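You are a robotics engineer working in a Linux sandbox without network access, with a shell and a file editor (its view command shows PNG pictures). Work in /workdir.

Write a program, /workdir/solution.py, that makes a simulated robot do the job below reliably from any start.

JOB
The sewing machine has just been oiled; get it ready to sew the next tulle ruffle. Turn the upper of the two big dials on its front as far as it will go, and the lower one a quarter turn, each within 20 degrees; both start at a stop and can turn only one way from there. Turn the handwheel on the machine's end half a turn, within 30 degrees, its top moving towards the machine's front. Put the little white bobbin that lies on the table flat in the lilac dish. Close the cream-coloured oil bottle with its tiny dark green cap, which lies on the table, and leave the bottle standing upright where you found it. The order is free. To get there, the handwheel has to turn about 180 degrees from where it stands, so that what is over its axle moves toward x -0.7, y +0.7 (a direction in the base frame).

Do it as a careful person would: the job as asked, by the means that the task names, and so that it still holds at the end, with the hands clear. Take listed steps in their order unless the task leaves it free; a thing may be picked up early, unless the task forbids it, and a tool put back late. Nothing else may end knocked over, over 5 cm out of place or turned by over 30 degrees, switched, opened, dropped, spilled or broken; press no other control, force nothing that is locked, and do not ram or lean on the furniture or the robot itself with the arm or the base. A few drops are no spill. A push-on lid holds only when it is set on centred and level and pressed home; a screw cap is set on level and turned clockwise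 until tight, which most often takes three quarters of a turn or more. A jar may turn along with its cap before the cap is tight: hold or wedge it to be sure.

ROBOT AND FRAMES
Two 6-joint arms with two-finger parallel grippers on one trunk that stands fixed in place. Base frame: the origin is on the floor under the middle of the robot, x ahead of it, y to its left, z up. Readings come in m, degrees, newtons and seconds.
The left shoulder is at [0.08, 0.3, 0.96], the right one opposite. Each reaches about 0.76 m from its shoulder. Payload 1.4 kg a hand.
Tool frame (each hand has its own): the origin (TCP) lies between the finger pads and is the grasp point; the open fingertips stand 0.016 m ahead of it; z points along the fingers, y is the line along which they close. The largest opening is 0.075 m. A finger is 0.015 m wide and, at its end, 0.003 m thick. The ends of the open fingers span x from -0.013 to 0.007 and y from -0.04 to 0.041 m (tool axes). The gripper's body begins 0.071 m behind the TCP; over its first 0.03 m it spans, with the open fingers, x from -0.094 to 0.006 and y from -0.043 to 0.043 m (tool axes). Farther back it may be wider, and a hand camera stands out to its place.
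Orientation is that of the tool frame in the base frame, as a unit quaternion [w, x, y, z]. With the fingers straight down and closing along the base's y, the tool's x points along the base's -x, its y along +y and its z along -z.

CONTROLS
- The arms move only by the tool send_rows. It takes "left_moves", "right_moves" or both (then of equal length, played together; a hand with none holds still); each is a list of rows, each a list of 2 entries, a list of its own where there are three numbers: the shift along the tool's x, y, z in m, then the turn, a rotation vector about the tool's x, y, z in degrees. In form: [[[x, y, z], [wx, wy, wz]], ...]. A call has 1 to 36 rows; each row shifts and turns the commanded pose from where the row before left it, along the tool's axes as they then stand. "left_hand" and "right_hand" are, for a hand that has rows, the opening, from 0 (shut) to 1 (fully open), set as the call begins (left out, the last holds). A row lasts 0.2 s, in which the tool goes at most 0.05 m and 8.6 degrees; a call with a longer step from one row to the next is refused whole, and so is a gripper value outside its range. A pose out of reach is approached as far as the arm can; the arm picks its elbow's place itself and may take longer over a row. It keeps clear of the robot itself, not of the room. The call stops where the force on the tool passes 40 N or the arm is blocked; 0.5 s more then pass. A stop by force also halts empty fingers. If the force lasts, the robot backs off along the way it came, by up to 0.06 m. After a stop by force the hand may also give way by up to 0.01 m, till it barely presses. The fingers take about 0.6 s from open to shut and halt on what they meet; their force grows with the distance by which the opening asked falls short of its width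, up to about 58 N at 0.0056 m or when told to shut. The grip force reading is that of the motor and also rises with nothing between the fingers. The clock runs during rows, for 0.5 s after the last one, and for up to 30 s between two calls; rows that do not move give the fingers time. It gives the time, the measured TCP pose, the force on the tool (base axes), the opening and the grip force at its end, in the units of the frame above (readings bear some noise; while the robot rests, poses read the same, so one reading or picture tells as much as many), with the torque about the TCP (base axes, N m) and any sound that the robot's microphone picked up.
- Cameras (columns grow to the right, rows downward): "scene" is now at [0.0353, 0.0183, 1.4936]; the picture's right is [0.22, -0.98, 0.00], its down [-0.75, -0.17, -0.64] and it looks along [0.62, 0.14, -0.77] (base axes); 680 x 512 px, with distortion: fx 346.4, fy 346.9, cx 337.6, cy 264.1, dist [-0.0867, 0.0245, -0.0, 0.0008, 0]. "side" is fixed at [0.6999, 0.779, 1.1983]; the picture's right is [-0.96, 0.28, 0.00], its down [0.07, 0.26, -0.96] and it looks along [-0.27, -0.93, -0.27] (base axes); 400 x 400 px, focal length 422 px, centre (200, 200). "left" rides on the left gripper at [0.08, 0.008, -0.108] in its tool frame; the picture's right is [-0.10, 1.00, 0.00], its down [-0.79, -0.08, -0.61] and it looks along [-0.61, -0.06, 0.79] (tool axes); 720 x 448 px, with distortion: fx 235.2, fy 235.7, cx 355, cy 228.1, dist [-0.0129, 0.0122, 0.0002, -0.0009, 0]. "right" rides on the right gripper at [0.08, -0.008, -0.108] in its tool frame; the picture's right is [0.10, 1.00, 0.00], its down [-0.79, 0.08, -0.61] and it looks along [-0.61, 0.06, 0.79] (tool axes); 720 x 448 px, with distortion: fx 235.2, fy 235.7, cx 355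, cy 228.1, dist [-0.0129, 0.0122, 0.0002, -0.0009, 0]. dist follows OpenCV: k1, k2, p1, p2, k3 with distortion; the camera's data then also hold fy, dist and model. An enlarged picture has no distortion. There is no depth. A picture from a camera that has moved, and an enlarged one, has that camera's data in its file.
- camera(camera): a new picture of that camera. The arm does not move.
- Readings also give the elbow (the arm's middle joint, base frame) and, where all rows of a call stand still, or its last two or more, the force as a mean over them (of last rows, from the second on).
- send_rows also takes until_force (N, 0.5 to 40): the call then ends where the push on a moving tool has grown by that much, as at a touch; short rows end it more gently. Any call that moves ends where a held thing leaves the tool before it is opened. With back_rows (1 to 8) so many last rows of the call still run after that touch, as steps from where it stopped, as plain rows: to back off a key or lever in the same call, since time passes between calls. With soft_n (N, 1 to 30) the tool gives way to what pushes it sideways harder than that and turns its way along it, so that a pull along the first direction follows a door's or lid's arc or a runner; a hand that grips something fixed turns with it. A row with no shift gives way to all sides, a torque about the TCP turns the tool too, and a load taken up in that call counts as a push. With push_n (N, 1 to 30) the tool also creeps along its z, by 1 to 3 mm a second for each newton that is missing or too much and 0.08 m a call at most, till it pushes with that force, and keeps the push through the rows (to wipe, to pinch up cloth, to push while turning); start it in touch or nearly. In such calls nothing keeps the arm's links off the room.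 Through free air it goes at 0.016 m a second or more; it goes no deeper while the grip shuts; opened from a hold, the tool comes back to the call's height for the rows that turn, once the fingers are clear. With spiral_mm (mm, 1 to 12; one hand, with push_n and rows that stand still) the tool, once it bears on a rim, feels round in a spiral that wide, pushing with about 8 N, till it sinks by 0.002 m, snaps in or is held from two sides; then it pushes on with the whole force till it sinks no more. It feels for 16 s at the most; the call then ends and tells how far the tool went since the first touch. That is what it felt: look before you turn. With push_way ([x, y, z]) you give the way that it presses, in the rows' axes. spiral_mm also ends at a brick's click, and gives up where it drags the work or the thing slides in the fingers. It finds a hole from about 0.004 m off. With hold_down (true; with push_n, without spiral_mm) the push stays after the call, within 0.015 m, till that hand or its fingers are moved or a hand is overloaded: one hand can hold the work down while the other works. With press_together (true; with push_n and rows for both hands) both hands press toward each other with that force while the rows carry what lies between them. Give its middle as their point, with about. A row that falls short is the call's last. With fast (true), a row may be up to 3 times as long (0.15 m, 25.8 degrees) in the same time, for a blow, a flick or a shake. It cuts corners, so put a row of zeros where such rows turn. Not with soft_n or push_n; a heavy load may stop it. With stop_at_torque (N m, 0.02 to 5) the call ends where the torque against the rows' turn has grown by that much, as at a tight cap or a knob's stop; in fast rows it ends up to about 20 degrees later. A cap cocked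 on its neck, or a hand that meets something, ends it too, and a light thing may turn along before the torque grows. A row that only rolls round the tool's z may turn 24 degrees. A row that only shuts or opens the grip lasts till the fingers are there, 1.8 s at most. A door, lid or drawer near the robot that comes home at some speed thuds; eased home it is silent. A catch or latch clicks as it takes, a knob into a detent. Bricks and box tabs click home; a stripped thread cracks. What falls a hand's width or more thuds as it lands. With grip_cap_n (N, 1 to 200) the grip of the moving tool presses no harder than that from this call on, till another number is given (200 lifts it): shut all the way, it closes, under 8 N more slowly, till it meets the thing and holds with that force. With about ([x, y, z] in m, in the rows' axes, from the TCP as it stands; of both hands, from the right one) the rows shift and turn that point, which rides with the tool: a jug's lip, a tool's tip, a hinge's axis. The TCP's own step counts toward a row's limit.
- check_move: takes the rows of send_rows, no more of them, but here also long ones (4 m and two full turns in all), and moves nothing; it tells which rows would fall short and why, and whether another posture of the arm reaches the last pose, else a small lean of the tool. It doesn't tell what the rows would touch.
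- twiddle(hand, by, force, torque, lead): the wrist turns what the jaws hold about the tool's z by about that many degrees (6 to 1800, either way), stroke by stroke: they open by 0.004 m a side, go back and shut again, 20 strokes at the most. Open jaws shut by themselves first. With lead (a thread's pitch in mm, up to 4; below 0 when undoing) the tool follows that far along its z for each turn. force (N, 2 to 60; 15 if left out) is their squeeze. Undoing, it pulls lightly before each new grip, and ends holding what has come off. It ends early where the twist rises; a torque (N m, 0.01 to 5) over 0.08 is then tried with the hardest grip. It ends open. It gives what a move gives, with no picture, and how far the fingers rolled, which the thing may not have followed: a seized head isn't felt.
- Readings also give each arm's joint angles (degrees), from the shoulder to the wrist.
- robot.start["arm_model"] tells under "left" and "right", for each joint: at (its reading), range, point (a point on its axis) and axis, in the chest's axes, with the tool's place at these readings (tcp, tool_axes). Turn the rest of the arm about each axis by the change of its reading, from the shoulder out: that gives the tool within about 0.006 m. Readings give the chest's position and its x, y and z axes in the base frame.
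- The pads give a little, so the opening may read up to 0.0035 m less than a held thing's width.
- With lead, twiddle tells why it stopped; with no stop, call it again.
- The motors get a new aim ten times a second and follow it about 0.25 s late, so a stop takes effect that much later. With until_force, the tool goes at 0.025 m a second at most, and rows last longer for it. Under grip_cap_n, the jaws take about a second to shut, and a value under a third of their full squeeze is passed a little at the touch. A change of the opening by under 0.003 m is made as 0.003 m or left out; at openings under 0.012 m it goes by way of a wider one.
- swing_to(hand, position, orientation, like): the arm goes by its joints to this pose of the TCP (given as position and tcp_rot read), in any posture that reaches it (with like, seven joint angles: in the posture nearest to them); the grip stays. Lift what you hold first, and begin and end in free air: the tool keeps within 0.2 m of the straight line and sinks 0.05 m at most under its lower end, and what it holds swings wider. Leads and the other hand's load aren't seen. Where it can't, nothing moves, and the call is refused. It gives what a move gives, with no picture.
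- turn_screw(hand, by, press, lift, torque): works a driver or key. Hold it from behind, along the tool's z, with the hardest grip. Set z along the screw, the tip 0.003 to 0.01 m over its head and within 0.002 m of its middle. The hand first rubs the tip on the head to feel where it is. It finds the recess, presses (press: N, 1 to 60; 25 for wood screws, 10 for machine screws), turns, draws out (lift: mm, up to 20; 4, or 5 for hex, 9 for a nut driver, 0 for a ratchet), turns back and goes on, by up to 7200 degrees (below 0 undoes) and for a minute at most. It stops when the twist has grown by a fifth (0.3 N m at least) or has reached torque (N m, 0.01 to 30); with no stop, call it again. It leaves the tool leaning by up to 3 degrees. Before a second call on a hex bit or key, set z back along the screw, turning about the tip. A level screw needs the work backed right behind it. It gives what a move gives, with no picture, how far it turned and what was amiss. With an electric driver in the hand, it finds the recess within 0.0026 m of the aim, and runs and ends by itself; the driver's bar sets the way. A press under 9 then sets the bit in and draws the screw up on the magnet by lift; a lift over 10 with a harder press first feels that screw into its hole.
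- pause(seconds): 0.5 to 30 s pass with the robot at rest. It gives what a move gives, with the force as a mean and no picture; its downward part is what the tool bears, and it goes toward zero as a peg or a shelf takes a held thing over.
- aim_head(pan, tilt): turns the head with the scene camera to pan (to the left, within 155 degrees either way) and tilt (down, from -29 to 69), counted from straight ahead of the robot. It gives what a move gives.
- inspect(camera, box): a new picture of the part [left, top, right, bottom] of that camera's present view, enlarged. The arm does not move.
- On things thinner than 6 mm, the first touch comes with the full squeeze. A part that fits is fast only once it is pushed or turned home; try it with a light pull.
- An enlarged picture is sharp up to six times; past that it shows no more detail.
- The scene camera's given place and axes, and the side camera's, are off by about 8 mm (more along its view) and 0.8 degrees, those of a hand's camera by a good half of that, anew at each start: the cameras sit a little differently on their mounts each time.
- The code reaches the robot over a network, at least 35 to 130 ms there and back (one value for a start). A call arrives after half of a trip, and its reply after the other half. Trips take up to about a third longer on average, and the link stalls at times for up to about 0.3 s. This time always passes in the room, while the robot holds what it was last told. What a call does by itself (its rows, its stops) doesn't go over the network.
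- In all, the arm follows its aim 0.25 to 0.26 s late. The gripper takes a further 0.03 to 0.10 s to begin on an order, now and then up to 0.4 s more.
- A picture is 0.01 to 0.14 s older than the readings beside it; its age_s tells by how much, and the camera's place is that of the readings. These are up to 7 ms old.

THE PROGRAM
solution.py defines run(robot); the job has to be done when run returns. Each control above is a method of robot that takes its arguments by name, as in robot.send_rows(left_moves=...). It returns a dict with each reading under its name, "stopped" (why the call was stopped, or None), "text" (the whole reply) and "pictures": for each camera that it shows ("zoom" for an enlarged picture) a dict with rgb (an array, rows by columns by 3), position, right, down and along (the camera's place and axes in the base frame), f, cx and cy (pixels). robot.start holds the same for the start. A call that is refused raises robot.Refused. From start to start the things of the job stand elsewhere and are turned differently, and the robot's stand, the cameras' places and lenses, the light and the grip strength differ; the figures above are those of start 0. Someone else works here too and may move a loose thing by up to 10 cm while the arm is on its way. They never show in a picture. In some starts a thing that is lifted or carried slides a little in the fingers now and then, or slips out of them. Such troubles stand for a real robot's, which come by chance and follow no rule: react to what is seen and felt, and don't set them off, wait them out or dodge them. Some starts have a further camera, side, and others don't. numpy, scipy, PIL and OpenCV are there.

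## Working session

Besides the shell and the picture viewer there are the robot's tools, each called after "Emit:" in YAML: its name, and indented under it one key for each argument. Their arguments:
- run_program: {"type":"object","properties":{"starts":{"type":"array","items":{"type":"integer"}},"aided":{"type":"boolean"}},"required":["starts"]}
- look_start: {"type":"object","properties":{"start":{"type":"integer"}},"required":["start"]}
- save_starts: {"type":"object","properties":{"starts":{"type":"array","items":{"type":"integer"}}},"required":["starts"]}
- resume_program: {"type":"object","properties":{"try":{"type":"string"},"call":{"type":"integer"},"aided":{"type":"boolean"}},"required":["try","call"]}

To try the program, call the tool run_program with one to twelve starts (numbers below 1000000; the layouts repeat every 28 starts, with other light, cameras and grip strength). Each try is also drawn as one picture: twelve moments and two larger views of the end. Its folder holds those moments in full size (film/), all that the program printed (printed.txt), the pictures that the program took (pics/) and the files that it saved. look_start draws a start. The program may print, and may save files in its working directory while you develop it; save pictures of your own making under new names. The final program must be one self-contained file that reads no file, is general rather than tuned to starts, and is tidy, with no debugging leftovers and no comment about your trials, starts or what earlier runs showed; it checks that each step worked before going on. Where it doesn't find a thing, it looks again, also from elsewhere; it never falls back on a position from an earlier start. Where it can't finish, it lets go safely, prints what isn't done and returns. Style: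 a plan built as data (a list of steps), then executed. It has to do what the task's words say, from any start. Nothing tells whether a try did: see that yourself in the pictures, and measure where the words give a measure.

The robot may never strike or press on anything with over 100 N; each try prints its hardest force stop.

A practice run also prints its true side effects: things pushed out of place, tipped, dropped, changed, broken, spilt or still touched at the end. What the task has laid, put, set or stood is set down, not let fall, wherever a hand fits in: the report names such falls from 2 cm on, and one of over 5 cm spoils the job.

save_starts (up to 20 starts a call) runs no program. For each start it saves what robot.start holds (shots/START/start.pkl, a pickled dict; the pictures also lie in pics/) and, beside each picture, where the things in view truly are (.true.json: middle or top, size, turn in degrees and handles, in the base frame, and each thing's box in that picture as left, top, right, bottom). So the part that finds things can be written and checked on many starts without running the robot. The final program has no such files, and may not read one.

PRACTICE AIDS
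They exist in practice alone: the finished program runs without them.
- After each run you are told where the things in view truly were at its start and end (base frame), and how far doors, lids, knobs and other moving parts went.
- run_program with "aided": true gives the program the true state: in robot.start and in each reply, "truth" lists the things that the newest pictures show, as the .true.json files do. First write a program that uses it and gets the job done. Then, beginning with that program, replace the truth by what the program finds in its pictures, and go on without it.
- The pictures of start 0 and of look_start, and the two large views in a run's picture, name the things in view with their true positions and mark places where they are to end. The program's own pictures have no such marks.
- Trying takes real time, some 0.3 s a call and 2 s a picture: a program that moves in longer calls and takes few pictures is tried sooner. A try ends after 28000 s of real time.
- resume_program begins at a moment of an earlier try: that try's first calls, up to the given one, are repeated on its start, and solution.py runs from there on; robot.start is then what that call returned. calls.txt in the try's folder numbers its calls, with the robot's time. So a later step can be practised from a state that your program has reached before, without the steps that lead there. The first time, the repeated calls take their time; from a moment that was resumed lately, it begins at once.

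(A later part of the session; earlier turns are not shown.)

```bash
cd /workdir && sed -n 420,900p solution.py
```

```text
        return replace(view, position=point + axes @ place, axes=axes @ read_axes.T @ view.axes)

    def calibrate(self, view, fitted):
        """Correct the errors in the likeliest way, given a hand view and where its camera has proved to be."""
        rotation = fitted.axes @ view.axes.T
        point, axes = fitted.position + rotation @ (self.point - view.position), rotation @ self.axes
        jacobian, error = self.linearise(self.joints, point, axes)
        effects = np.hstack([jacobian, np.eye(6, 3)]) * self.DOUBT
        self.offset = self.offset + (self.DOUBT * (np.linalg.pinv(effects) @ error))[:6]
        self.shift = self.shift + point - self.point


# ---------------------------------------------------------------- calibration

def fingertip_error(view, point, axes, width):
    """How far the hand camera sits from its given place, from the outlines of the open fingers."""
    corner, pitch = np.array([0.006, 0.0, 0.016]), 1e-4
    camera = (view.position - point) @ axes
    sight = unit((corner - camera) * [1, 0, 1])
    upward = np.array([sight[2], 0, -sight[0]])
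    across, along = np.arange(-0.012, 0.012, pitch), np.arange(0.01, -0.014, -pitch)
    found = []
    for sign in (-1, 1):
        outward = np.array([0, sign, 0])
        patch = corner + (width / 2 + across[None, :, None]) * outward + along[:, None, None] * upward
        grey = view.sample(view.rgb.mean(2), point + patch @ axes.T, 255)
        finger, backdrop = np.percentile(grey[-40:], 15), np.percentile(grey[:40], 30)
        labels, count = ndimage.label(grey < (finger + backdrop) / 2)
        if backdrop < 1.2 * finger or not count:
            return None
        outline = labels == np.bincount(labels.ravel())[1:].argmax() + 1
        top = outline.any(1).argmax()
        if not 0 < top < len(along) - 20:
            return None
        inner = outline[top + 10:top + 20].argmax(1).mean()
        found.append(corner + (width / 2 + across[0] + inner * pitch) * outward + along[top] * upward)
    span = found[1] - found[0]
    error = corner - camera - (np.mean(found, 0) - camera) * width / np.linalg.norm(span)
    return error if abs(span @ upward) < 0.003 and np.linalg.norm(error) < 0.015 else None


def wood_grain(view, points):
    """The table's grain as seen from above, with even contrast, and where it is visible."""
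    colour = view.sample(view.rgb, points) + 4
    red, green, blue = np.moveaxis(blur(colour, 1), -1, 0)
    wood = ndimage.binary_erosion((red > 1.3 * blue) & (red > 1.1 * green) & (red > 25), iterations=2)
    level = np.log(colour[..., 0] + colour[..., 1])

    def mean(image, sigma):
        return blur(image * wood, sigma) / (blur(wood, sigma) + 1e-3)

    detail = mean(level, 1) - mean(level, 5)
    return (wood * detail / np.sqrt(mean(detail ** 2, 8) + 1e-5)).astype(np.float32), wood


def register(view, reference):
    """Correct a hand view's camera so that it sees the table's grain where the reference does."""
    xs, ys, half = np.arange(0.08, 0.85, 0.0015), np.arange(-0.3, 0.5, 0.0015), 18
    points = grid(xs, ys, [TABLE]).reshape(len(xs), len(ys), 3)
    known, known_wood = wood_grain(reference, points)
    fitted = view
    for reach, slack in ((32, 6.0), (8, 1.5), (4, 1.0)):
        seen, seen_wood = wood_grain(fitted, points)
        padded = np.pad(known, reach)
        pixels, places = [], []
        for i, j in grid(np.arange(half, len(xs) - half, 14), np.arange(half, len(ys) - half, 14)):
            patch = np.s_[i - half:i + half + 1, j - half:j + half + 1]
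            if seen_wood[patch].mean() < 0.6 or known_wood[patch].mean() < 0.3:
                continue
            around = padded[i - half:i + half + 2 * reach + 1, j - half:j + half + 2 * reach + 1]
            match = cv2.matchTemplate(around, seen[patch], cv2.TM_CCORR_NORMED)
            a, b = np.unravel_index(match.argmax(), match.shape)
            if match[a, b] > 0.5 and 0 < min(a, b) and max(a, b) < 2 * reach:
                lines = np.array([match[a - 1:a + 2, b], match[a, b - 1:b + 2]])
                peak = [a, b] + (lines[:, 2] - lines[:, 0]) / (2 * lines @ [-1, 2, -1] + 1e-9)
                pixels.append(fitted.project(points[i, j]))
                places.append(points[i, j] + np.r_[peak - reach, 0] * 0.0015)
        if len(places) < 12:
            return None

        def misses(x):
            moved = view.moved(x[:3] / 1000, rotation_matrix(x[3:]))
            return 1000 * (moved.at_height(pixels, TABLE) - places)[:, :2]

        x = np.r_[1000 * (fitted.position - view.position), rotation_vector(fitted.axes @ view.axes.T)]
        for scale in (3 * slack, slack):
            x = minimise(lambda x: np.r_[misses(x).ravel(), x[:3] / 15, x[3:] / 4], x, scale)
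        fitted = view.moved(x[:3] / 1000, rotation_matrix(x[3:]))
    agreeing = np.linalg.norm(misses(x), axis=1) < 1.5
    return fitted if agreeing.sum() >= 15 and agreeing.mean() > 0.6 else None


# ---------------------------------------------------------------- round things

@dataclass(frozen=True)
class Colour:
    """Ranges of coolness, pinkness and lightness, as logarithms relative to the table's wood."""
    coolness: tuple
    pinkness: tuple
    lightness: tuple

    def likeness(self, view):
        low, high = np.array([self.coolness, self.pinkness, self.lightness], np.float32).T
        depth = np.minimum(view.tones - low, high - view.tones) / np.float32([0.16, 0.1, 0.25])
        return np.clip(depth.min(-1) + 0.5, 0, 1)


WOOD = Colour((-0.6, 0.35), (-0.2, 0.3), (-1.2, 0.8))
WHITE = Colour((0.5, 1.1), (-0.08, 0.26), (0.1, 2.0))
LILAC = Colour((0.5, 1.2), (0.21, 0.7), (-0.5, 0.9))
CREAM = Colour((0.25, 0.68), (-0.25, 0.1), (0.15, 2.0))
GREEN = Colour((0.35, 1.5), (-1.0, -0.04), (-2.8, 0.1))
DARK = Colour((-3.0, 3.0), (-3.0, 3.0), (-5.0, 0.1))
BLACK = Colour((0.4, 1.3), (-0.1, 0.4), (-3.0, -0.3))


@dataclass(frozen=True)
class Shape:
    """A round thing: its colours, its radius at some heights, and rings that show a telltale colour."""
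    name: str
    colours: tuple
    profile: tuple
    telltales: tuple

    def edge(self, eye):
        """Points and outward normals of the outline seen from a place, in axes near, sideways and along."""
        radii, heights = np.array([(0, self.profile[0][1]), *self.profile, (0, self.profile[-1][1])]).T
        spread = radii[:-1] * np.diff(heights) + np.diff(radii) * (eye[2] - heights[:-1])
        bearings = np.arccos(np.clip(spread / (np.diff(heights) * eye[0] + 1e-12), -1, 1))
        knots = np.stack([np.repeat(radii, 2)[1:-1], np.repeat(heights, 2)[1:-1], np.repeat(bearings, 2)], -1)
        radius, height, bearing = np.concatenate(np.linspace(knots[:-1], knots[1:], 60, False, axis=1)).T
        points = np.stack([radius * np.cos(bearing), radius * np.sin(bearing), height], -1)
        sights = unit(eye - points)
        normals = np.cross(np.diff(points, axis=0), sights[1:])
        lengths = np.cumsum(np.linalg.norm(normals, axis=1) * (points[1:, 1] > 1e-6))
        chosen = np.searchsorted(lengths, np.arange(0.5, lengths[-1] / self.spacing) * self.spacing)
        points, normals = points[chosen], unit(normals[chosen])
        rays = points[:, None] + np.linspace(-3, 3, 60)[:, None] * self.radius * sights[chosen, None]
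        inside = np.interp(rays[..., 2], heights, radii, 0, 0) - np.linalg.norm(rays[..., :2], axis=-1)
        visible = inside.max(1) < 0.01 * self.radius
        return [np.vstack([half[visible], half[visible] * [1, -1, 1]]) for half in (points, normals)]

    @property
    def spacing(self):
        return self.radius / 8

    @property
    def radius(self):
        return max(radius for radius, _ in self.profile)

    @property
    def middle(self):
        return (self.profile[0][1] + self.profile[-1][1]) / 2

    def outline(self, foot, axis, eye):
        """Points and outward normals of the outline, for any array of places."""
        side = unit(np.cross(axis, eye - foot))
        axes = np.stack(np.broadcast_arrays(np.cross(side, axis), side, axis), -2)
        points, normals = self.edge(apply(axes, eye - foot).reshape(-1, 3).mean(0))
        return foot[..., None, :] + points @ axes, normals @ axes


BOBBIN = Shape('bobbin', (WHITE,), ((0.0101, 0.0), (0.0101, 0.0118)), ((DARK, 0.0005, 0.0118), (WHITE, 0.007, 0.0118)))
DISH = Shape('dish', (LILAC,), ((0.034, 0.021), (0.034, 0.021)), ((LILAC, 0.028, 0.021),))
SAUCER = Shape('saucer', (WHITE,), ((0.073, 0.027), (0.073, 0.027)), ((WHITE, 0.05, 0.027),))
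BOTTLE = Shape('oil bottle', (CREAM, WHITE, GREEN),
               ((0.0215, 0.0), (0.0215, 0.0982), (0.0196, 0.1053), (0.0105, 0.1121), (0.0105, 0.1225),
                (0.0051, 0.1256), (0.0017, 0.137)),
               ((CREAM, 0.012, 0.108), (GREEN, 0.02, 0.018)))
CAP = Shape('cap', (GREEN,), ((0.0067, 0.0), (0.0049, 0.0113), (0.004, 0.015)), ((GREEN, 0.002, 0.011),))


def contrast(view, shape, feet):
    """How well an upright shape stands out from the wood at each of some places, from 0 to 1."""
    like = np.max([colour.likeness(view) for colour in shape.colours], 0)
    around = WOOD.likeness(view)
    apart = np.maximum(around, 0.4 * (1 - like))
    points, normals = shape.outline(feet, UP, view.position)
    gaps = np.maximum(np.array([0.12, 0.35]) * shape.radius, view.pixel_size(feet.reshape(-1, 3).mean(0)))
    return np.mean([view.sample(like * (1 - around / 2), points - gap * normals)
                    * view.sample(apart, points + gap * normals, 0.4) for gap in gaps], (0, -1))


def search(view, shape):
    """The likeliest place of an upright shape's foot on the table, by its colours, and its score."""
    stride = max(int(0.1 * shape.radius / np.linalg.norm(view.position - WORKSPACE) * view.focal[0]), 1)
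    level = shape.telltales[0][2]
    pixels = grid(*(np.arange(0, size, stride) for size in view.size))
    feet = view.at_height(pixels, TABLE + level) - level * UP
    feet = feet[(np.linalg.norm(feet - WORKSPACE, axis=1) < 0.5) & (view.rays(pixels)[:, 2] < 0)]
    scores = np.ones(len(feet))
    for colour, radius, level in shape.telltales:
        seen = view.sample(colour.likeness(view), feet[:, None] + ring(radius, 8) + level * UP).mean(1)
        scores *= np.minimum(seen / (0.2 if shape.radius > radius > 0.9 * shape.radius else 0.8), 1)
        feet, scores = feet[scores > 0.3], scores[scores > 0.3]
    if not len(feet):
        return None, 0.0
    scores *= np.concatenate([contrast(view, shape, part) for part in np.array_split(feet, len(feet) // 4000 + 1)])
    return feet[scores.argmax()], scores.max()


def strongest_edges(view, points, normals, reach):
    """Pixels of the sharpest change of colour across an outline, and how sharp it is."""
    steps = np.linspace(-reach, reach, 25)
    colours = view.sample(view.smooth, points[:, None] + steps[:, None] * normals[:, None], np.nan)
    slopes = np.nan_to_num(np.linalg.norm(colours[:, 2:] - colours[:, :-2], axis=-1))
    peaks = np.maximum(slopes - 0.7 * slopes.max(1, keepdims=True), 0)
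    peaks *= np.abs(np.arange(23) - slopes.argmax(1)[:, None]) <= 3
    shifts = peaks @ steps[1:-1] / (peaks.sum(1) + 1e-9)
    return view.project(points + shifts[:, None] * normals), slopes.max(1)


def edge_match(view, points, normals, shifts, slack):
    """How much of an outline lies on edges that run its way, give or take some pixels, for each of some shifts."""
    right, down = unit(view.project(points + 1e-4 * normals) - view.project(points)).T
    edges = view.sample(blur(view.edges, slack), points + shifts[:, None])
    return (edges[..., 0] @ (right ** 2 - down ** 2) + edges[..., 1] @ (2 * right * down)) / len(points)


def trace(view, shape, foot, freedom, axis=UP, tilt=0.0, hidden=lambda points: np.False_):
    """Fit a shape to the edges in a view; it may shift by about the rows of freedom and tilt by up to some degrees.

    Returns the foot, the axis and how well the visible outline matches, from 0 to 1.
    """
    pixel, pivot = view.pixel_size(foot + 1.6 * shape.middle * axis), 1.6 * shape.middle * axis

    def pose(x):
        rotation = rotation_matrix(tilt * np.tanh(x[3:] / 2))
        return foot + x[:3] @ freedom + pivot - rotation @ pivot, rotation

    def outline(x):
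        place, rotation = pose(x)
        points, normals = shape.outline(place, rotation @ axis, view.position)
        shown = view.shows(points, 3) & ~hidden(points)
        return points[shown], normals[shown]

    def refine(x):
        for reach in np.maximum(np.array([0.08, 0.05, 0.05]) * shape.radius, 3 * pixel):
            (place, rotation), (points, normals) = pose(x), outline(x)
            if len(points) < 10:
                return 0.0, x
            pixels, sharpness = strongest_edges(view, points, normals, reach)
            seen = sharpness >= 0.08 * np.percentile(sharpness, 80)
            ways = unit(view.project(points + 1e-4 * normals) - view.project(points)) * 3 * pixel / reach

            def misses(x, local=(points - place) @ rotation):
                place, rotation = pose(x)
                return np.r_[np.sum((view.project(place + local @ rotation.T) - pixels) * ways, -1)[seen], x / 2]

            x = minimise(misses, x, step=0.003)
        return edge_match(view, *outline(x), np.zeros((1, 3)), 1.0)[0], x

    points, normals = outline(np.zeros(6))
    if len(points) < 10:
        return foot, axis, 0.0
    pitch = max(0.06 * shape.radius / pixel, 1.5)
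    counts = [round(np.abs(view.project(points + way) - view.project(points)).max() / pitch) for way in freedom]
    tries = grid(*(np.arange(-count, count + 1) / max(count, 1) for count in counts))
    matches = edge_match(view, points, normals, tries @ freedom, pitch / 2).reshape(2 * np.array(counts) + 1)
    order = np.argsort(-matches.max((0, 1)))[:4]
    starts = [tries.reshape(-1, 2 * counts[2] + 1, 3)[matches[..., depth].argmax(), depth] for depth in order]
    match, x = max((refine(np.r_[start, 0, 0, 0]) for start in starts), key=lambda result: result[0])
    place, rotation = pose(x)
    return place, rotation @ axis, match


# ---------------------------------------------------------------- the sewing machine

@dataclass
class Frame:
    """A place with its axes. The machine's stands on the floor under the handwheel: front, end, up."""
    origin: np.ndarray
    axes: np.ndarray

    def at(self, local):
        return self.origin + np.asarray(local) @ self.axes.T

    def local(self, points):
        return (points - self.origin) @ self.axes


def lettering(*strokes):
    """Points along pen strokes on the machine's front, given as sideways and upward mm in turn."""
    points = []
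    for stroke in strokes:
        corners = np.reshape(stroke, (-1, 2))
        lengths = np.r_[0, np.cumsum(np.linalg.norm(np.diff(corners, axis=0), axis=1))]
        marks = np.linspace(0, lengths[-1], int(lengths[-1]) + 2)
        points.append(np.stack([0 * marks] + [np.interp(marks, lengths, column) for column in corners.T], -1))
    return np.vstack(points) / 1000


@dataclass(eq=False)
class Knob:
    """A turning control in the machine's frame, with the ink on its face at angle zero.

    The fingers take it across a width, that deep behind its face and at one of some leans to its axle:
    by its rib if the width is small, else by its rim.
    """
    name: str
    centre: np.ndarray
    axis: np.ndarray
    width: float
    depth: float
    leans: np.ndarray
    ink: np.ndarray

    @property
    def ribbed(self):
        return self.width < 0.01

    @property
    def opening(self):
        return 0.02 if self.ribbed else FULL_OPENING

    def marks(self, angle):
        return self.centre + self.ink @ np.swapaxes(turn(self.axis, angle), -1, -2)


FRONT, END = np.eye(3)[:2]
UPPER_DIAL = Knob('upper dial', np.array([0.0867, -0.069, 0.971]), FRONT, 0.058, 0.012, np.r_[-70:71:10], lettering(
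    [-1.9, 21.4, 0.5, 22.8, 0.5, 16.6], [-2, 16.6, 2.6, 16.6],
    [17.2, 12.4, 18.5, 12.7, 19.7, 11.8, 20.1, 10.4, 19.4, 9.3, 18, 9.3, 15.5, 10.2, 13.4, 10.3, 15.3, 6.4],
    [15.8, -6.7, 14.5, -7.1, 13.8, -8.6, 14, -10.2, 15.2, -10.7, 16.7, -10.2, 17.2, -11.7, 18.5, -12.2,
     19.8, -11.2, 20.1, -9.8, 19.4, -8.9],
    [-2.5, -17.8, 2.7, -17.8, -0.8, -22.7, -1.1, -16.1]))
LOWER_DIAL = Knob('lower dial', np.array([0.0892, -0.066, 0.873]), FRONT, 0.007, 0.004, np.r_[-25:26:5], lettering(
    [0, 20, 0, 28.5], [16.7, 2.8, 19.6, -3, 22.7, 2.9, 25.6, -3, 28.5, 2.8],
    [-2.5, -20, -2.5, -21.5, 3.3, -22.8, -2.5, -24, -2.5, -28.4]))
HANDWHEEL = Knob('handwheel', np.array([0.0, 0.03, 0.964]), END, 0.074, 0.021, np.r_[-80:-44:5, 45:81:5],
                 grid([0], [-0.0007], np.linspace(0.019, 0.029, 9)))
DIALS = UPPER_DIAL, LOWER_DIAL
WHEEL_RIM = Shape('handwheel', (WHITE,), ((0.0361, -0.029), (0.037, -0.0124), (0.0321, -0.0049), (0.0151, -0.0011)), ())
LABELS = np.vstack([
    [0.0671, -0.069, 1.005] + lettering(
        [-7.6, 8.3, -7.6, 5.3, -5.6, 5.3], [-2.4, 8.2, -4.5, 8.2, -4.5, 5.3, -2.3, 5.3],
        [-1.2, 5.2, -1.2, 8.2, 1.2, 5.2, 1.2, 8.2], [5, 8, 2.7, 7.8, 2.7, 5.7, 5.2, 5.5], [6.2, 8.2, 8.8, 8.2],
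        [7.5, 8.2, 7.5, 5.2], [9.9, 8.3, 9.9, 5.2], [12.3, 8.3, 12.3, 5.2], [1.3, 3.2, 3.6, 3.2, 2.4, 1.2]),
    [0.0671, -0.066, 0.92] + lettering(
        [-4.2, 6.6, -6.6, 6.5, -4.1, 4.2, -6.7, 3.8], [-3.1, 6.8, -0.2, 6.8], [-1.7, 6.8, -1.7, 3.4],
        [0.9, 7, 0.9, 3.4], [2, 6.8, 4.9, 6.8], [3.5, 6.8, 3.5, 3.4], [8.8, 6.4, 6, 6.4, 6, 4, 8.8, 4],
        [10.2, 7, 10.2, 3.4], [13, 7, 13, 3.4], [2, 1.8, 4.4, 1.8, 3.2, -0.3])])
PANEL = np.array([0.08, -0.068, 0.93])
SWITCH = np.array([0.044, 0.005, 0.861])
FRONT_HEADING = 135.0


def match_patches(view, patches, origins, axes):
    """How well all patches of a model, each a colour with points, match at each of some origins."""
    scores = np.ones(len(origins))
    for likeness, points in patches:
        alive = scores > 0.02
        scores[alive] *= view.sample(likeness, origins[alive, None] + points @ axes.T).mean(1)
    return scores


def search_machine(view):
    """The machine's rough frame, from its white end face with the black switch, and the match."""
    black, white = BLACK.likeness(view), WHITE.likeness(view)
    patches = [(black, SWITCH + grid([-0.003, 0.003], [0], [-0.008, 0.008])),
               (white, SWITCH + grid([-0.018, 0.018], [-0.004], [-0.025, 0.0, 0.025])),
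               (white, grid([-0.04, 0.0, 0.04], [0.0], [0.835, 0.9, 1.0])),
               (white, grid([0.067], [-0.02, -0.1, -0.2, -0.3], [0.985])),
               (WOOD.likeness(view), grid([0.02, 0.04], [0.02, 0.035], [TABLE]))]
    black_on_white = black * blur(white, 0.015 / view.pixel_size(WORKSPACE)) > 0.2
    switches = view.at_height(np.argwhere(black_on_white)[:, ::-1], SWITCH[2])
    switches = switches[np.linalg.norm(switches[:, :2], axis=1) < 1.1]
    best, frame = 0.0, None
    for heading in FRONT_HEADING + np.arange(-12, 13, 4):
        axes = turn(UP, heading)
        scores = match_patches(view, patches, switches - axes @ SWITCH, axes) * (1 - abs(heading - FRONT_HEADING) / 100)
        if len(scores) and scores.max() > best:
            best, frame = scores.max(), Frame(switches[scores.argmax()] - axes @ SWITCH, axes)
    return frame, best


def search_sprays(view, machine):
    """Frames of the spray bottles beside the machine, from their white heads; x is the way they spray."""
    white = blur(WHITE.likeness(view), 0.002 / view.pixel_size(WORKSPACE))
    patches = [(white, grid([-0.03, -0.01, 0.01, 0.02], [0], [0.965, 0.983])),
               (white, grid([0.035], [0], [0.967, 0.98])), (white, grid([-0.036], [0], [0.95, 0.965])),
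               (white, grid([-0.013], [0], [0.94, 0.92, 0.9, 0.88])),
               (1 - white, grid([-0.05], [0], [0.95, 0.965, 0.98])), (1 - white, grid([0.047], [0], [0.965, 0.98])),
               (1 - white, grid([-0.036], [0], [0.997])), (1 - white, grid([-0.04], [0], [0.93])),
               (1 - white / 2, grid([-0.025, 0.0, 0.025], [0], [0.997])),
               (1 - white, grid([0.04, 0.05], [0], [0.94, 0.95]))]
    origins = machine.at(grid(np.arange(-0.25, 0.3, 0.002), np.arange(0.06, 0.45, 0.002), [0.0]))
    headings = np.arange(0, 360, 10)
    scores = np.array([match_patches(view, patches, origins, turn(UP, heading)) for heading in headings])
    found = []
    while scores.max() > 0.45:
        k, best = np.unravel_index(scores.argmax(), scores.shape)
        found.append(Frame(origins[best], turn(UP, headings[k])))
        scores[:, np.linalg.norm(origins - origins[best], axis=1) < 0.055] = 0
    return found


def inkiness(view, near):
    """For each pixel, how much darker it is than the light ground around it, if it is part of a thin line."""
    pixel = 1000 * view.pixel_size(near)
    red = blur(view.rgb[..., 0], max(0.6, 0.15 / pixel))
    brush = cv2.getStructuringElement(cv2.MORPH_ELLIPSE, (int(3.5 / pixel) | 1,) * 2)
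    paper = cv2.morphologyEx(red, cv2.MORPH_CLOSE, brush)
    return (1 - red / (paper + 1)) * (paper > 0.3 * np.percentile(red, 90))


def read_knob(view, machine, knob, slack=0.0005):
    """A knob's angle from the ink on it, and by what share that beats any quite different angle."""
    centre, angles = machine.at(knob.centre), np.arange(360.0)
    ink = blur(np.clip(inkiness(view, centre) - 0.06, 0, 0.25), slack / view.pixel_size(centre))
    matches = view.sample(ink, machine.at(knob.marks(angles))).mean(1)
    angle = angles[matches.argmax()]
    return angle, 1 - (matches[np.abs(wrap(angles - angle)) > 25].max() + 0.002) / (matches.max() + 0.002)


def fit_panel(view, machine, reach):
    """Fit the print around the dials: the machine's frame, the dials' angles and each part's match."""
    middle = machine.at(PANEL)
    pixel, ink = 1000 * view.pixel_size(middle), inkiness(view, middle)
    ink = ink > np.clip(0.45 * np.percentile(ink, 99.7), 0.15, 0.25)
    outside, inside = (ndimage.distance_transform_edt(mask) * pixel for mask in (~ink, ink))
    distance = blur(outside + np.maximum(0.4 - inside, 0), 0.25 / pixel)
    nearness = np.exp(-outside ** 2 / 4.5)
    steps, angles = np.arange(-reach, reach + 1e-6, 0.0015), np.arange(0, 360, 8)
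    shifts = grid(steps, steps, [-0.6 * reach, 0, 0.6 * reach]) @ view.towards(middle)

    def inked(local):
        return view.sample(nearness, machine.at(local) + shifts.reshape(-1, *[1] * (local.ndim - 1), 3)).mean(-1)

    scores = inked(LABELS[::3]) - 0.5 * inked(LABELS[::3] + 0.009 * UP)
    best = np.argsort(-scores)[:300]
    shifts, scores, turns = shifts[best], scores[best], []
    for dial in DIALS:
        matches = inked(dial.marks(angles)[:, ::2])
        scores += matches.max(1) - np.median(matches, 1)
        turns.append(angles[matches.argmax(1)])

    def frame(x):
        axes = rotation_matrix(x[3:6]) @ machine.axes
        return Frame(middle + x[:3] / 1000 - axes @ PANEL, axes)

    def misses(x):
        parts = [LABELS] + [dial.marks(angle) for dial, angle in zip(DIALS, x[6:])]
        return [view.sample(distance, frame(x).at(part), 5.0) for part in parts]

    x = np.r_[1000 * shifts[scores.argmax()], 0, 0, 0, np.array(turns)[:, scores.argmax()]]
    for slack in (1.5, 0.6, 0.6):
        x = minimise(lambda x: np.r_[np.concatenate(misses(x)), x[:3] / 15, x[3:6] / 4], x, slack)
        x[6:] = [read_knob(view, frame(x), dial, slack / 1000)[0] for dial in DIALS]
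    return frame(x), x[6:], np.array([np.mean(part < 1.0) for part in misses(x)])


# ---------------------------------------------------------------- keeping clear

BASE = Frame(np.zeros(3), np.eye(3))
PARKED = {'left': np.array([-50.0, -35, 145, -20, 90, 0]), 'right': np.array([-10.0, -35, 145, -20, 90, 0])}
FINGER_BALLS = np.array([
    (0.002, 0.012, 0.004), (0.002, 0.0, 0.004), (-0.008, 0.0, 0.004), (0.001, -0.015, 0.006), (-0.02, -0.015, 0.006),
    (0.0, -0.035, 0.009), (-0.02, -0.035, 0.009), (-0.04, -0.035, 0.009), (-0.005, -0.058, 0.013),
    (-0.03, -0.058, 0.013), (-0.055, -0.058, 0.013), (-0.085, -0.062, 0.01)])
HAND_BALLS = np.array(
    [(x, y, -0.085, 0.018) for x in (-0.01, -0.044, -0.078) for y in (-0.028, 0.028)]
    + [(-0.044, 0.0, z, 0.033) for z in (-0.11, -0.14, -0.17)]
    + [(x, 0.0, -0.122, 0.01) for x in (0.01, 0.035, 0.06)])


@dataclass
class Block:
    """A box in a frame, with its edges along z rounded."""
    frame: Frame
    low: tuple
    high: tuple
    rounding: float = 0.0

    def distance(self, points):
        local = self.frame.local(points)
        beyond = np.maximum(self.low - local, local - self.high)
        flat = beyond[..., :2] + self.rounding
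        sideways = np.linalg.norm(np.maximum(flat, 0), axis=-1) + np.minimum(flat.max(-1), 0) - self.rounding
        return (np.hypot(np.maximum(sideways, 0), np.maximum(beyond[..., 2], 0))
                + np.minimum(np.maximum(sideways, beyond[..., 2]), 0))
```

```bash
cd /workdir && sed -n 900,1320p solution.py
```

```text
                + np.minimum(np.maximum(sideways, beyond[..., 2]), 0))


class Heap:
    """The black cloth in front of the machine, taken to rise from its edge towards its middle."""

    def __init__(self, view, machine):
        self.corner, self.pitch = np.array([0.0, -0.3]), 0.005
        xs, ys = self.corner[:, None] + self.pitch * np.arange(220)
        points = grid(xs, ys, [TABLE + 0.01]).reshape(len(xs), len(ys), 3)
        front, end, _ = np.moveaxis(machine.local(points), -1, 0)
        black = blur(view.sample(BLACK.likeness(view), points), 1.5) > 0.4
        black &= (front > 0.1) & (end < 0.05) & (points[..., 0] > 0.2)
        labels, _ = ndimage.label(ndimage.binary_fill_holes(ndimage.binary_closing(black, iterations=3)))
        cloth = labels == np.bincount(labels.ravel(), minlength=2)[1:].argmax() + 1
        self.inside = self.pitch * (ndimage.distance_transform_edt(cloth) - ndimage.distance_transform_edt(~cloth))

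    def distance(self, points):
        cells = np.moveaxis((points[..., :2] - self.corner) / self.pitch, -1, 0)
        inside = ndimage.map_coordinates(self.inside, cells, order=1, mode='nearest')
        above = points[..., 2] - TABLE - np.clip(0.015 + 0.6 * inside, 0.015, 0.105)
        return np.where(inside > 0, above, np.hypot(inside, np.maximum(above, 0)))


def post(foot, radius, height, axes=np.eye(3)):
    return Block(Frame(foot, axes), (-radius, -radius, 0), (radius, radius, height), radius)


def machine_blocks(machine):
    def knob(control, radius, depth, proud):
        axis = machine.axes @ control.axis
        axes = np.stack([UP, np.cross(axis, UP), axis], 1)
        return [post(machine.at(control.centre) - depth * axis, radius, depth + proud, axes)]

    return {'machine': [Block(machine, (-0.06, -0.38, TABLE), (0.067, 0.0, 1.022), 0.01),
                        Block(machine, (-0.07, -0.38, TABLE), (0.09, 0.003, 0.828), 0.01),
                        Block(machine, (-0.045, -0.38, 1.0), (0.045, -0.01, 1.04)),
                        Block(machine, (-0.045, -0.2, 1.0), (-0.01, -0.085, 1.1)),
                        Block(machine, (0.035, 0.0, 0.845), (0.053, 0.009, 0.877))],
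            UPPER_DIAL.name: knob(UPPER_DIAL, 0.029, 0.02, 0.005),
            LOWER_DIAL.name: knob(LOWER_DIAL, 0.037, 0.022, 0.005),
            HANDWHEEL.name: knob(HANDWHEEL, 0.037, 0.03, 0.0)}


def spray_blocks(frame):
    return [Block(frame, (-0.04, -0.04, TABLE), (0.014, 0.04, 0.89), 0.026),
            Block(frame, (-0.033, -0.028, 0.89), (0.007, 0.028, 0.93), 0.019),
            Block(frame, (-0.043, -0.014, 0.92), (0.042, 0.014, 0.982), 0.005)]


def body_balls(arm, joints, width):
    """Centres and radii of balls that cover the fingers (first), the hand and the forearm."""
    x, z, radius = np.repeat(FINGER_BALLS, 2, 0).T
    fingers = np.stack([x, np.tile([-1, 1], len(FINGER_BALLS)) * (width / 2 + radius), z, radius], -1)
    hand = np.vstack([fingers, HAND_BALLS, np.r_[arm.mount.position + [0.007, 0, -0.01], 0.021]])
    point, axes, pivots, spindles = arm.chain(joints)
    outward = np.sign(np.sum(spindles[..., 4, :] * (pivots[..., 4, :] - pivots[..., 5, :]), -1, keepdims=True))
    forearm = [pivots[..., 3, :] + share * (pivots[..., 2, :] - pivots[..., 3, :]) for share in (0, 0.25, 0.5, 0.75, 1)]
    links = np.stack([pivots[..., 4, :] + 0.025 * outward * spindles[..., 4, :]] + forearm, -2)
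    centres = point[..., None, :] + hand[:, :3] @ np.swapaxes(axes, -1, -2)
    return np.concatenate([centres, links], -2), np.r_[hand[:, 3], 0.04, [0.045] * 5]


class Room:
    """What the arms must keep clear of, by name, and ways around it."""

    def __init__(self):
        self.blocks = {'table': [Block(BASE, (0.1, -0.6, 0.0), (1.5, 1.5, TABLE))]}
        self.robot = [Block(BASE, (-0.3, -0.43, 0.0), (0.163, 0.43, 0.863)),
                      post(np.array([0.085, 0.3, 0.0]), 0.04, 1.03), post(np.array([0.085, -0.3, 0.0]), 0.04, 1.03)]

    def distance(self, points, skip=()):
        return np.min([block.distance(points) for name, blocks in self.blocks.items() if name not in skip
                       for block in blocks], 0)

    def clearance(self, arm, joints, width=None, touch=()):
        """The gap to the nearest obstacle in each posture; the fingers' ends may meet those in touch."""
        width = arm.width if width is None else width
        centres, radii = body_balls(arm, joints, width)
        gaps = np.concatenate([self.distance(centres[..., :16, :], touch), self.distance(centres[..., 16:, :])], -1)
        as_read = body_balls(arm, joints - arm.offset, width)[0] - arm.shift
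        return (np.min([gaps] + [block.distance(as_read) for block in self.robot], 0) - radii).min(-1)

    def way_out(self, arm, joints):
        """Postures in which an arm gets ever more room, from a given one on."""
        steps = grid(*[[-1, 0, 1]] * 6)
        steps = 3 * unit(steps[np.isin(np.abs(steps).sum(1), (1, 2))])
        way, gap = [joints], self.clearance(arm, joints)
        while gap < 0.045 and len(way) < 13:
            options = way[-1] + steps
            gaps = self.clearance(arm, options) - ~arm.allowed(options, slack=10)
            way.append(options[gaps.argmax()])
            gap = gaps.max()
        return way[:0:-2]

    def route(self, arm, goal, margin=0.025):
        """Postures to pass through on the shortest clear way to a goal, the goal included."""
        ends = np.array([arm.joints, goal])
        points, axes = arm.forward(ends)
        end_gaps = self.clearance(arm, ends)
        nodes = [ends, [PARKED[arm.side]]]
        for end, point, facing in zip(ends, points, axes):
            ways = grid([0, 0.04, 0.1, 0.18], [0, 0.04, 0.1, 0.2])[1:] @ [-facing[:, 2], UP]
            joints, reached = arm.inverse(point + ways, facing, end)
            nodes += [joints[reached], *self.way_out(arm, end)]
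        nodes = np.vstack(nodes)
        nodes = np.vstack([nodes, [nodes[0] + share * (nodes[1] - nodes[0]) + lift
                                   for share in (0.3, 0.7) for lift in ([0, -20, 0, 0, 0, 0], [0, -30, 20, 0, 0, 0])]])

        def clear(a, b):
            path = np.linspace(a, b, int(np.abs(a - b).max() / 1.5) + 3)
            away = np.linalg.norm(arm.forward(path)[0][:, None] - points, axis=-1)
            needed = np.minimum((end_gaps - 0.003 + 0.08 * away).min(1), margin)
            return np.all(self.clearance(arm, path) >= needed)

        queue, settled = [(0.0, 0.0, [0])], set()
        while queue:
            _, cost, way = heapq.heappop(queue)
            if way[-1] in settled or len(way) > 1 and not clear(nodes[way[-2]], nodes[way[-1]]):
                continue
            if way[-1] == 1:
                return nodes[way[1:]]
            settled.add(way[-1])
            for k in set(range(len(nodes))) - settled:
                further = cost + 10 + np.linalg.norm(nodes[k] - nodes[way[-1]])
                heapq.heappush(queue, (further + np.linalg.norm(nodes[k] - goal), further, way + [k]))
        if margin > 0.01:
            return self.route(arm, goal, 0.005)
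        raise Trouble(f'the {arm.side} arm has no clear way')

    def travel(self, arm, goal, speed=0.2):
        arm.anchor()
        for joints in self.route(arm, goal):
            arm.follow(joints, speed)


# ---------------------------------------------------------------- the workbench

HEAD_POSES = [(5, 58), (15, 52), (-8, 52)]
TILES = grid([0.6, 0.3], [-0.12, 0.14, 0.38], [TABLE])
WOOD_VIEWS = {'left': [((0.42, 0.15, 0.95), -20, 60), ((0.36, 0.25, 0.95), 0, 60), ((0.46, 0.1, 0.97), -40, 70)],
              'right': [((0.42, 0.08, 0.95), 40, 60), ((0.36, 0.15, 0.95), 60, 60), ((0.46, 0.0, 0.97), 20, 70)]}
LOOKOUTS = {'left': [((0.3, 0.2, 0.92), 60, 100), ((0.3, 0.25, 0.95), -10, 85), ((0.52, 0.05, 0.95), -45, 65),
                     ((0.4, -0.05, 0.97), -60, 70)],
            'right': [((0.32, 0.0, 0.95), 50, 80), ((0.58, -0.12, 0.95), 15, 55), ((0.45, -0.2, 0.97), 10, 70)]}


class Bench:
    """The robot and what it has seen and done. The head camera's view of the table is the common frame."""

    def __init__(self, robot):
        self.robot, self.room = robot, Room()
        self.arms = [Arm(robot, side) for side in PARKED]
        self.wide = self.reference = self.machine = None
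        self.places, self.calibrations, self.pinches = {}, {}, defaultdict(list)
        self.first_angles, self.angles, self.stopped, self.visits = {}, {}, set(), defaultdict(int)
        self.cap_holds = False

    def glance(self, point=None, span=None):
        """A picture from the head, enlarged around a point if one is given."""
        if point is None:
            return View.of(self.robot.camera(camera='scene')['pictures']['scene'])
        view = View.of(self.robot.inspect(camera='scene', box=self.wide.box_around(point, span))['pictures']['zoom'])
        if self.reference:
            view.wood = self.reference.wood
        return view

    def park(self):
        """Fold the arms away, and return them to their calibration on the table."""
        for arm in self.arms:
            if np.abs(arm.joints - PARKED[arm.side]).max() > 10:
                self.room.travel(arm, PARKED[arm.side])
            arm.offset, arm.shift = self.calibrations.get(arm, (np.zeros(6), np.zeros(3)))

    def reachable(self, arm, points, axes, margin=0.015, width=None, touch=()):
        """Postures for an array of poses, and which of them are reached and clear."""
        joints, reached = arm.inverse(points, axes)
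        return joints, reached & (self.room.clearance(arm, joints, width, touch) > margin)

    def visit(self, arm, points, axes):
        """Go to the first of some poses that is reached and clear."""
        joints, usable = self.reachable(arm, points, axes)
        if not usable.any():
            raise Trouble(f'the {arm.side} arm has no room to work')
        self.room.travel(arm, joints.reshape(-1, 6)[usable.argmax()])

    def tour(self, arm, stations):
        """Take a hand to each of some stations that it can get to, and yield there."""
        for point, heading, dip in stations:
            with suppress(Trouble):
                self.visit(arm, point + np.array([[0.0], [0.04]]) * UP, pointing(heading, dip))
                yield

    def register(self, arm):
        """Calibrate an arm on the table's grain."""
        for _ in self.tour(arm, WOOD_VIEWS[arm.side]):
            view = arm.look()
            fitted = register(view, self.reference)
            if fitted:
                arm.calibrate(view, fitted)
                self.calibrations[arm] = arm.offset, arm.shift
                break
        self.park()

    def note(self, shape, foot):
        self.places[shape] = foot
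        self.room.blocks[shape.name] = [post(foot, radius, height) for (radius, _), (_, height)
                                        in zip(shape.profile, shape.profile[1:])]

    def spot(self, shape, view, look):
        """Search a view for a thing on the table, confirm it in a closer picture and note its place."""
        foot, score = search(view, shape)
        if score < 0.15:
            return False
        close = look(foot + shape.middle * UP, 0.04 + 3 * max(shape.radius, shape.middle))
        foot, _, match = trace(close, shape, foot, np.diag([0.01, 0.01, 0.0]))
        if match < 0.45:
            return False
        self.note(shape, foot)
        return True

    def spot_from_head(self, shape):
        areas = [(self.places[shape], 0.35)] if shape in self.places else []
        areas += [(WORKSPACE, 0.6)] + [(tile, 0.36) for tile in TILES]
        return any(self.spot(shape, self.glance(*area), self.glance) for area in areas)

    def find(self, shape):
        """The place of a thing on the table, as the head sees it or else one of the hands."""
        if self.spot_from_head(shape):
            return self.places[shape]
        for arm in self.arms:
            found = any(self.spot(shape, arm.look(), arm.look) for _ in self.tour(arm, LOOKOUTS[arm.side]))
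            self.park()
            if found:
                return self.places[shape]
        raise Trouble(f'the {shape.name} is nowhere to be seen')

    def spot_machine(self, rough):
        """Fit the print on the machine's front near a rough frame, and note where the machine stands."""
        view = self.glance(rough.at([0.05, -0.03, 0.92]), 0.24)
        fitted, _, matches = fit_panel(view, rough, 0.012)
        if matches.min() < 0.6:
            return False
        axes = turn(UP, np.degrees(np.arctan2(fitted.axes[1, 0], fitted.axes[0, 0])))
        self.machine = Frame(view.at_height(view.project(fitted.at(PANEL)), PANEL[2]) - axes @ PANEL, axes)
        self.room.blocks.update(machine_blocks(self.machine))
        return True

    def find_machine(self, view):
        if self.machine and self.spot_machine(self.machine):
            return True
        rough, score = search_machine(view)
        return score > 0.1 and self.spot_machine(rough)

    def look_around(self):
        """Bring the obstacles up to date, and calibrate any arm that still needs it."""
        view = self.glance()
        self.find_machine(view)
        sprays = search_sprays(view, self.machine)
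        self.room.blocks['sprays'] = [block for frame in sprays for block in spray_blocks(frame)]
        for shape in SAUCER, DISH, BOTTLE:
            if shape not in self.places or contrast(view, shape, self.places[shape]) < 0.3:
                self.spot(shape, view, self.glance)
        for arm in self.arms:
            if arm not in self.calibrations:
                self.register(arm)


def clear_view(bench):
    """Fold both arms out of the head's view and measure where the hand cameras sit."""
    for arm in bench.arms:
        arm.anchor()
        arm.slide(arm.point + 0.08 * UP, speed=0.2)
        for roll in (0, 40, -40):
            arm.follow(PARKED[arm.side] + [0, 0, 0, 0, 0, roll])
            error = fingertip_error(arm.look(arm.point + arm.axes @ FINGERTIP, 0.11), arm.point, arm.axes, arm.width)
            if error is not None:
                arm.mount_error = error
                break


def survey(bench):
    """Measure the machine and the cloth before it."""
    for pan, tilt in HEAD_POSES:
        bench.robot.aim_head(pan=pan, tilt=tilt)
        bench.wide = bench.glance()
        if bench.find_machine(bench.wide):
            bench.reference = bench.glance(WORKSPACE, 0.55)
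            bench.room.blocks['cloth'] = [Heap(bench.wide, bench.machine)]
            return
    raise Trouble('the sewing machine is not recognised')


# ---------------------------------------------------------------- turning the knobs

STANDOFF = 0.035
SCALE_END = 180
PANEL_VIEWS = [(0.075, -45, 22), (0.09, -38, 15), (0.08, -32, 28)]


def grasps(machine, knob, cant, lean, spin):
    """Tool poses on a knob, canted towards one finger, leaning about the line between both and spun about its axle."""
    axis = machine.axes @ knob.axis
    square, pad = np.stack([UP, np.cross(UP, axis), -axis], 1), FINGERTIP / (1 if knob.ribbed else 2)
    tilted = turn([1, 0, 0], cant) @ turn([0, 1, 0], lean)
    axes = turn(axis, spin) @ square @ tilted
    sinks = knob.depth - np.abs(tilted[..., 2, :]) @ (FINGERTIP - pad + [0.007, knob.width / 2, 0])
    return machine.at(knob.centre) - sinks[..., None] * axis - axes @ pad, axes


def plan_stroke(bench, arm, knob, wanted):
    """The best single stroke towards a wanted turn: its worth, its degrees and the tool's poses along it.

    A rim can be taken anywhere and from the side. A rib is taken nearly square on, but lets the lean drift.
    """
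    if knob.ribbed:
        options = grid([0, -4, 4, -8, 8, -11, 11], knob.leans, [0, -0.25, 0.25, -0.5, 0.5], [0, 180])
    else:
        options = grid([0], knob.leans, [0], np.arange(0, 360, 5))
    cant, lean, drift, first = options.T[..., None]
    turns = np.arange(0, min(abs(wanted), 100) + 5, 5)
    leans = np.clip(lean + drift * turns, lean.min(), lean.max())
    angle, way = bench.angles.get(knob, 0.0), np.sign(wanted)
    settings = np.stack(np.broadcast_arrays(cant, 5 * np.round(leans / 5), angle + (first + way * turns) % 360), -1)
    distinct, index = np.unique(settings.reshape(-1, 3), axis=0, return_inverse=True)
    points, axes = grasps(bench.machine, knob, *distinct.T)
    joints, free = bench.reachable(arm, points, axes, 0.007, knob.opening, (knob.name, 'machine'))
    free &= bench.reachable(arm, points - STANDOFF * axes[..., 2], axes, 0.007, knob.opening, (knob.name,))[1]
    stretches = np.where(free, 0.4 * arm.stretch(joints, 40) ** 2, np.inf)[index.reshape(leans.shape)]
    strains = options[:, :3] ** 2 @ [0.4, 0.025 if knob.ribbed else 0.005, 40]
    lengths = np.minimum(turns, abs(wanted))
    worths = np.maximum(200 + lengths - strains[:, None] - np.maximum.accumulate(stretches, 1), 0) * (lengths > 0)
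    best, last = np.unravel_index(worths.argmax(), worths.shape)
    path = np.linspace(0, lengths[last], len(turns))
    return worths[best, last], way * lengths[last], grasps(
        bench.machine, knob, cant[best], np.interp(path, turns, leans[best]), angle + first[best] + way * path)


def sight_panel(bench, arm):
    """Calibrate an arm on the print around the dials."""
    machine = bench.machine
    for _ in bench.tour(arm, [(machine.at(PANEL + [back, 0, 0]), heading, dip) for back, heading, dip in PANEL_VIEWS]):
        for reach in (0.025, 0.008, 0.008):
            view = arm.look(machine.at(PANEL), 0.2)
            seen, _, matches = fit_panel(view, machine, reach)
            rotation = machine.axes @ seen.axes.T
            shift = machine.origin + rotation @ (view.position - seen.origin) - view.position
            if matches.min() < 0.6:
                break
            arm.calibrate(view, view.moved(shift, rotation))
            if np.linalg.norm(shift) < 0.004:
                return
    raise Trouble(f'the {arm.side} camera does not recognise the print around the dials')


def trace_wheel(view, machine, reach):
    """How far from its expected place a view shows the handwheel, or None if its outline is not recognised."""
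    centre, axis = machine.at(HANDWHEEL.centre), machine.axes @ HANDWHEEL.axis
    seen, _, match = trace(view, WHEEL_RIM, centre, reach * view.towards(centre), axis, 3)
    return seen - centre if match > 0.35 else None


def sight_wheel(bench, arm):
    """Calibrate an arm on the handwheel's outline."""
    view = arm.look(bench.machine.at(HANDWHEEL.centre - 0.015 * HANDWHEEL.axis), 0.15)
    shift = trace_wheel(view, bench.machine, 0.035)
    if shift is None:
        raise Trouble('the outline of the handwheel is not recognised')
    arm.calibrate(view, view.moved(-shift, np.eye(3)))


def face_knob(bench, knob, degrees):
    """Bring a hand that can turn a knob before it, and calibrate it there; one that has tried before counts less."""
    def merit(arm):
        return plan_stroke(bench, arm, knob, degrees)[0] - 10 * bench.visits[arm, knob]

    for arm in sorted(bench.arms, key=merit, reverse=True):
        bench.visits[arm, knob] += 1
        try:
            arm.grip(FULL_OPENING)
            if knob in DIALS:
                sight_panel(bench, arm)
            else:
                axes = np.array([pointing(heading, dip) for heading in (15, 0, 30, -15, -30) for dip in (20, 35)])
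                bench.visit(arm, bench.machine.at(knob.centre) - np.array([[[0.09]], [[0.12]]]) * axes[..., 2], axes)
                sight_wheel(bench, arm)
            if plan_stroke(bench, arm, knob, degrees)[0]:
                return arm
        except Trouble as trouble:
            print(f'{knob.name}: {trouble}')
        bench.park()
    raise Trouble(f'no hand can take the {knob.name}')


def read_angle(machine, knob, look):
    """A knob's angle in a new picture, or None if the ink on it is not recognised."""
    if knob is HANDWHEEL:
        view = look(machine.at(knob.centre - 0.01 * knob.axis), 0.12)
        shift = trace_wheel(view, machine, 0.02)
        if shift is None:
            return None
        angle, margin = read_knob(view, Frame(machine.origin + shift, machine.axes), knob, 0.001)
        return angle if margin > 0.3 else None
    _, angles, matches = fit_panel(look(machine.at(PANEL), 0.22), machine, 0.005)
    return angles[DIALS.index(knob)] if min(matches[0], matches[1 + DIALS.index(knob)]) > 0.6 else None


def measure_knob(bench, knob):
    """How far a knob has been turned, as the head sees it or else a hand."""
    angle = read_angle(bench.machine, knob, bench.glance)
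    if angle is None:
        angle = read_angle(bench.machine, knob, face_knob(bench, knob, 30).look)
        bench.park()
    if angle is None:
        raise Trouble(f'the {knob.name} cannot be read')
    expected = bench.angles.get(knob, 0.0)
    bench.angles[knob] = expected + wrap(angle - expected)
    return bench.angles[knob] - bench.first_angles.setdefault(knob, bench.angles[knob])


def stroke(bench, arm, knob, degrees, points, axes):
```

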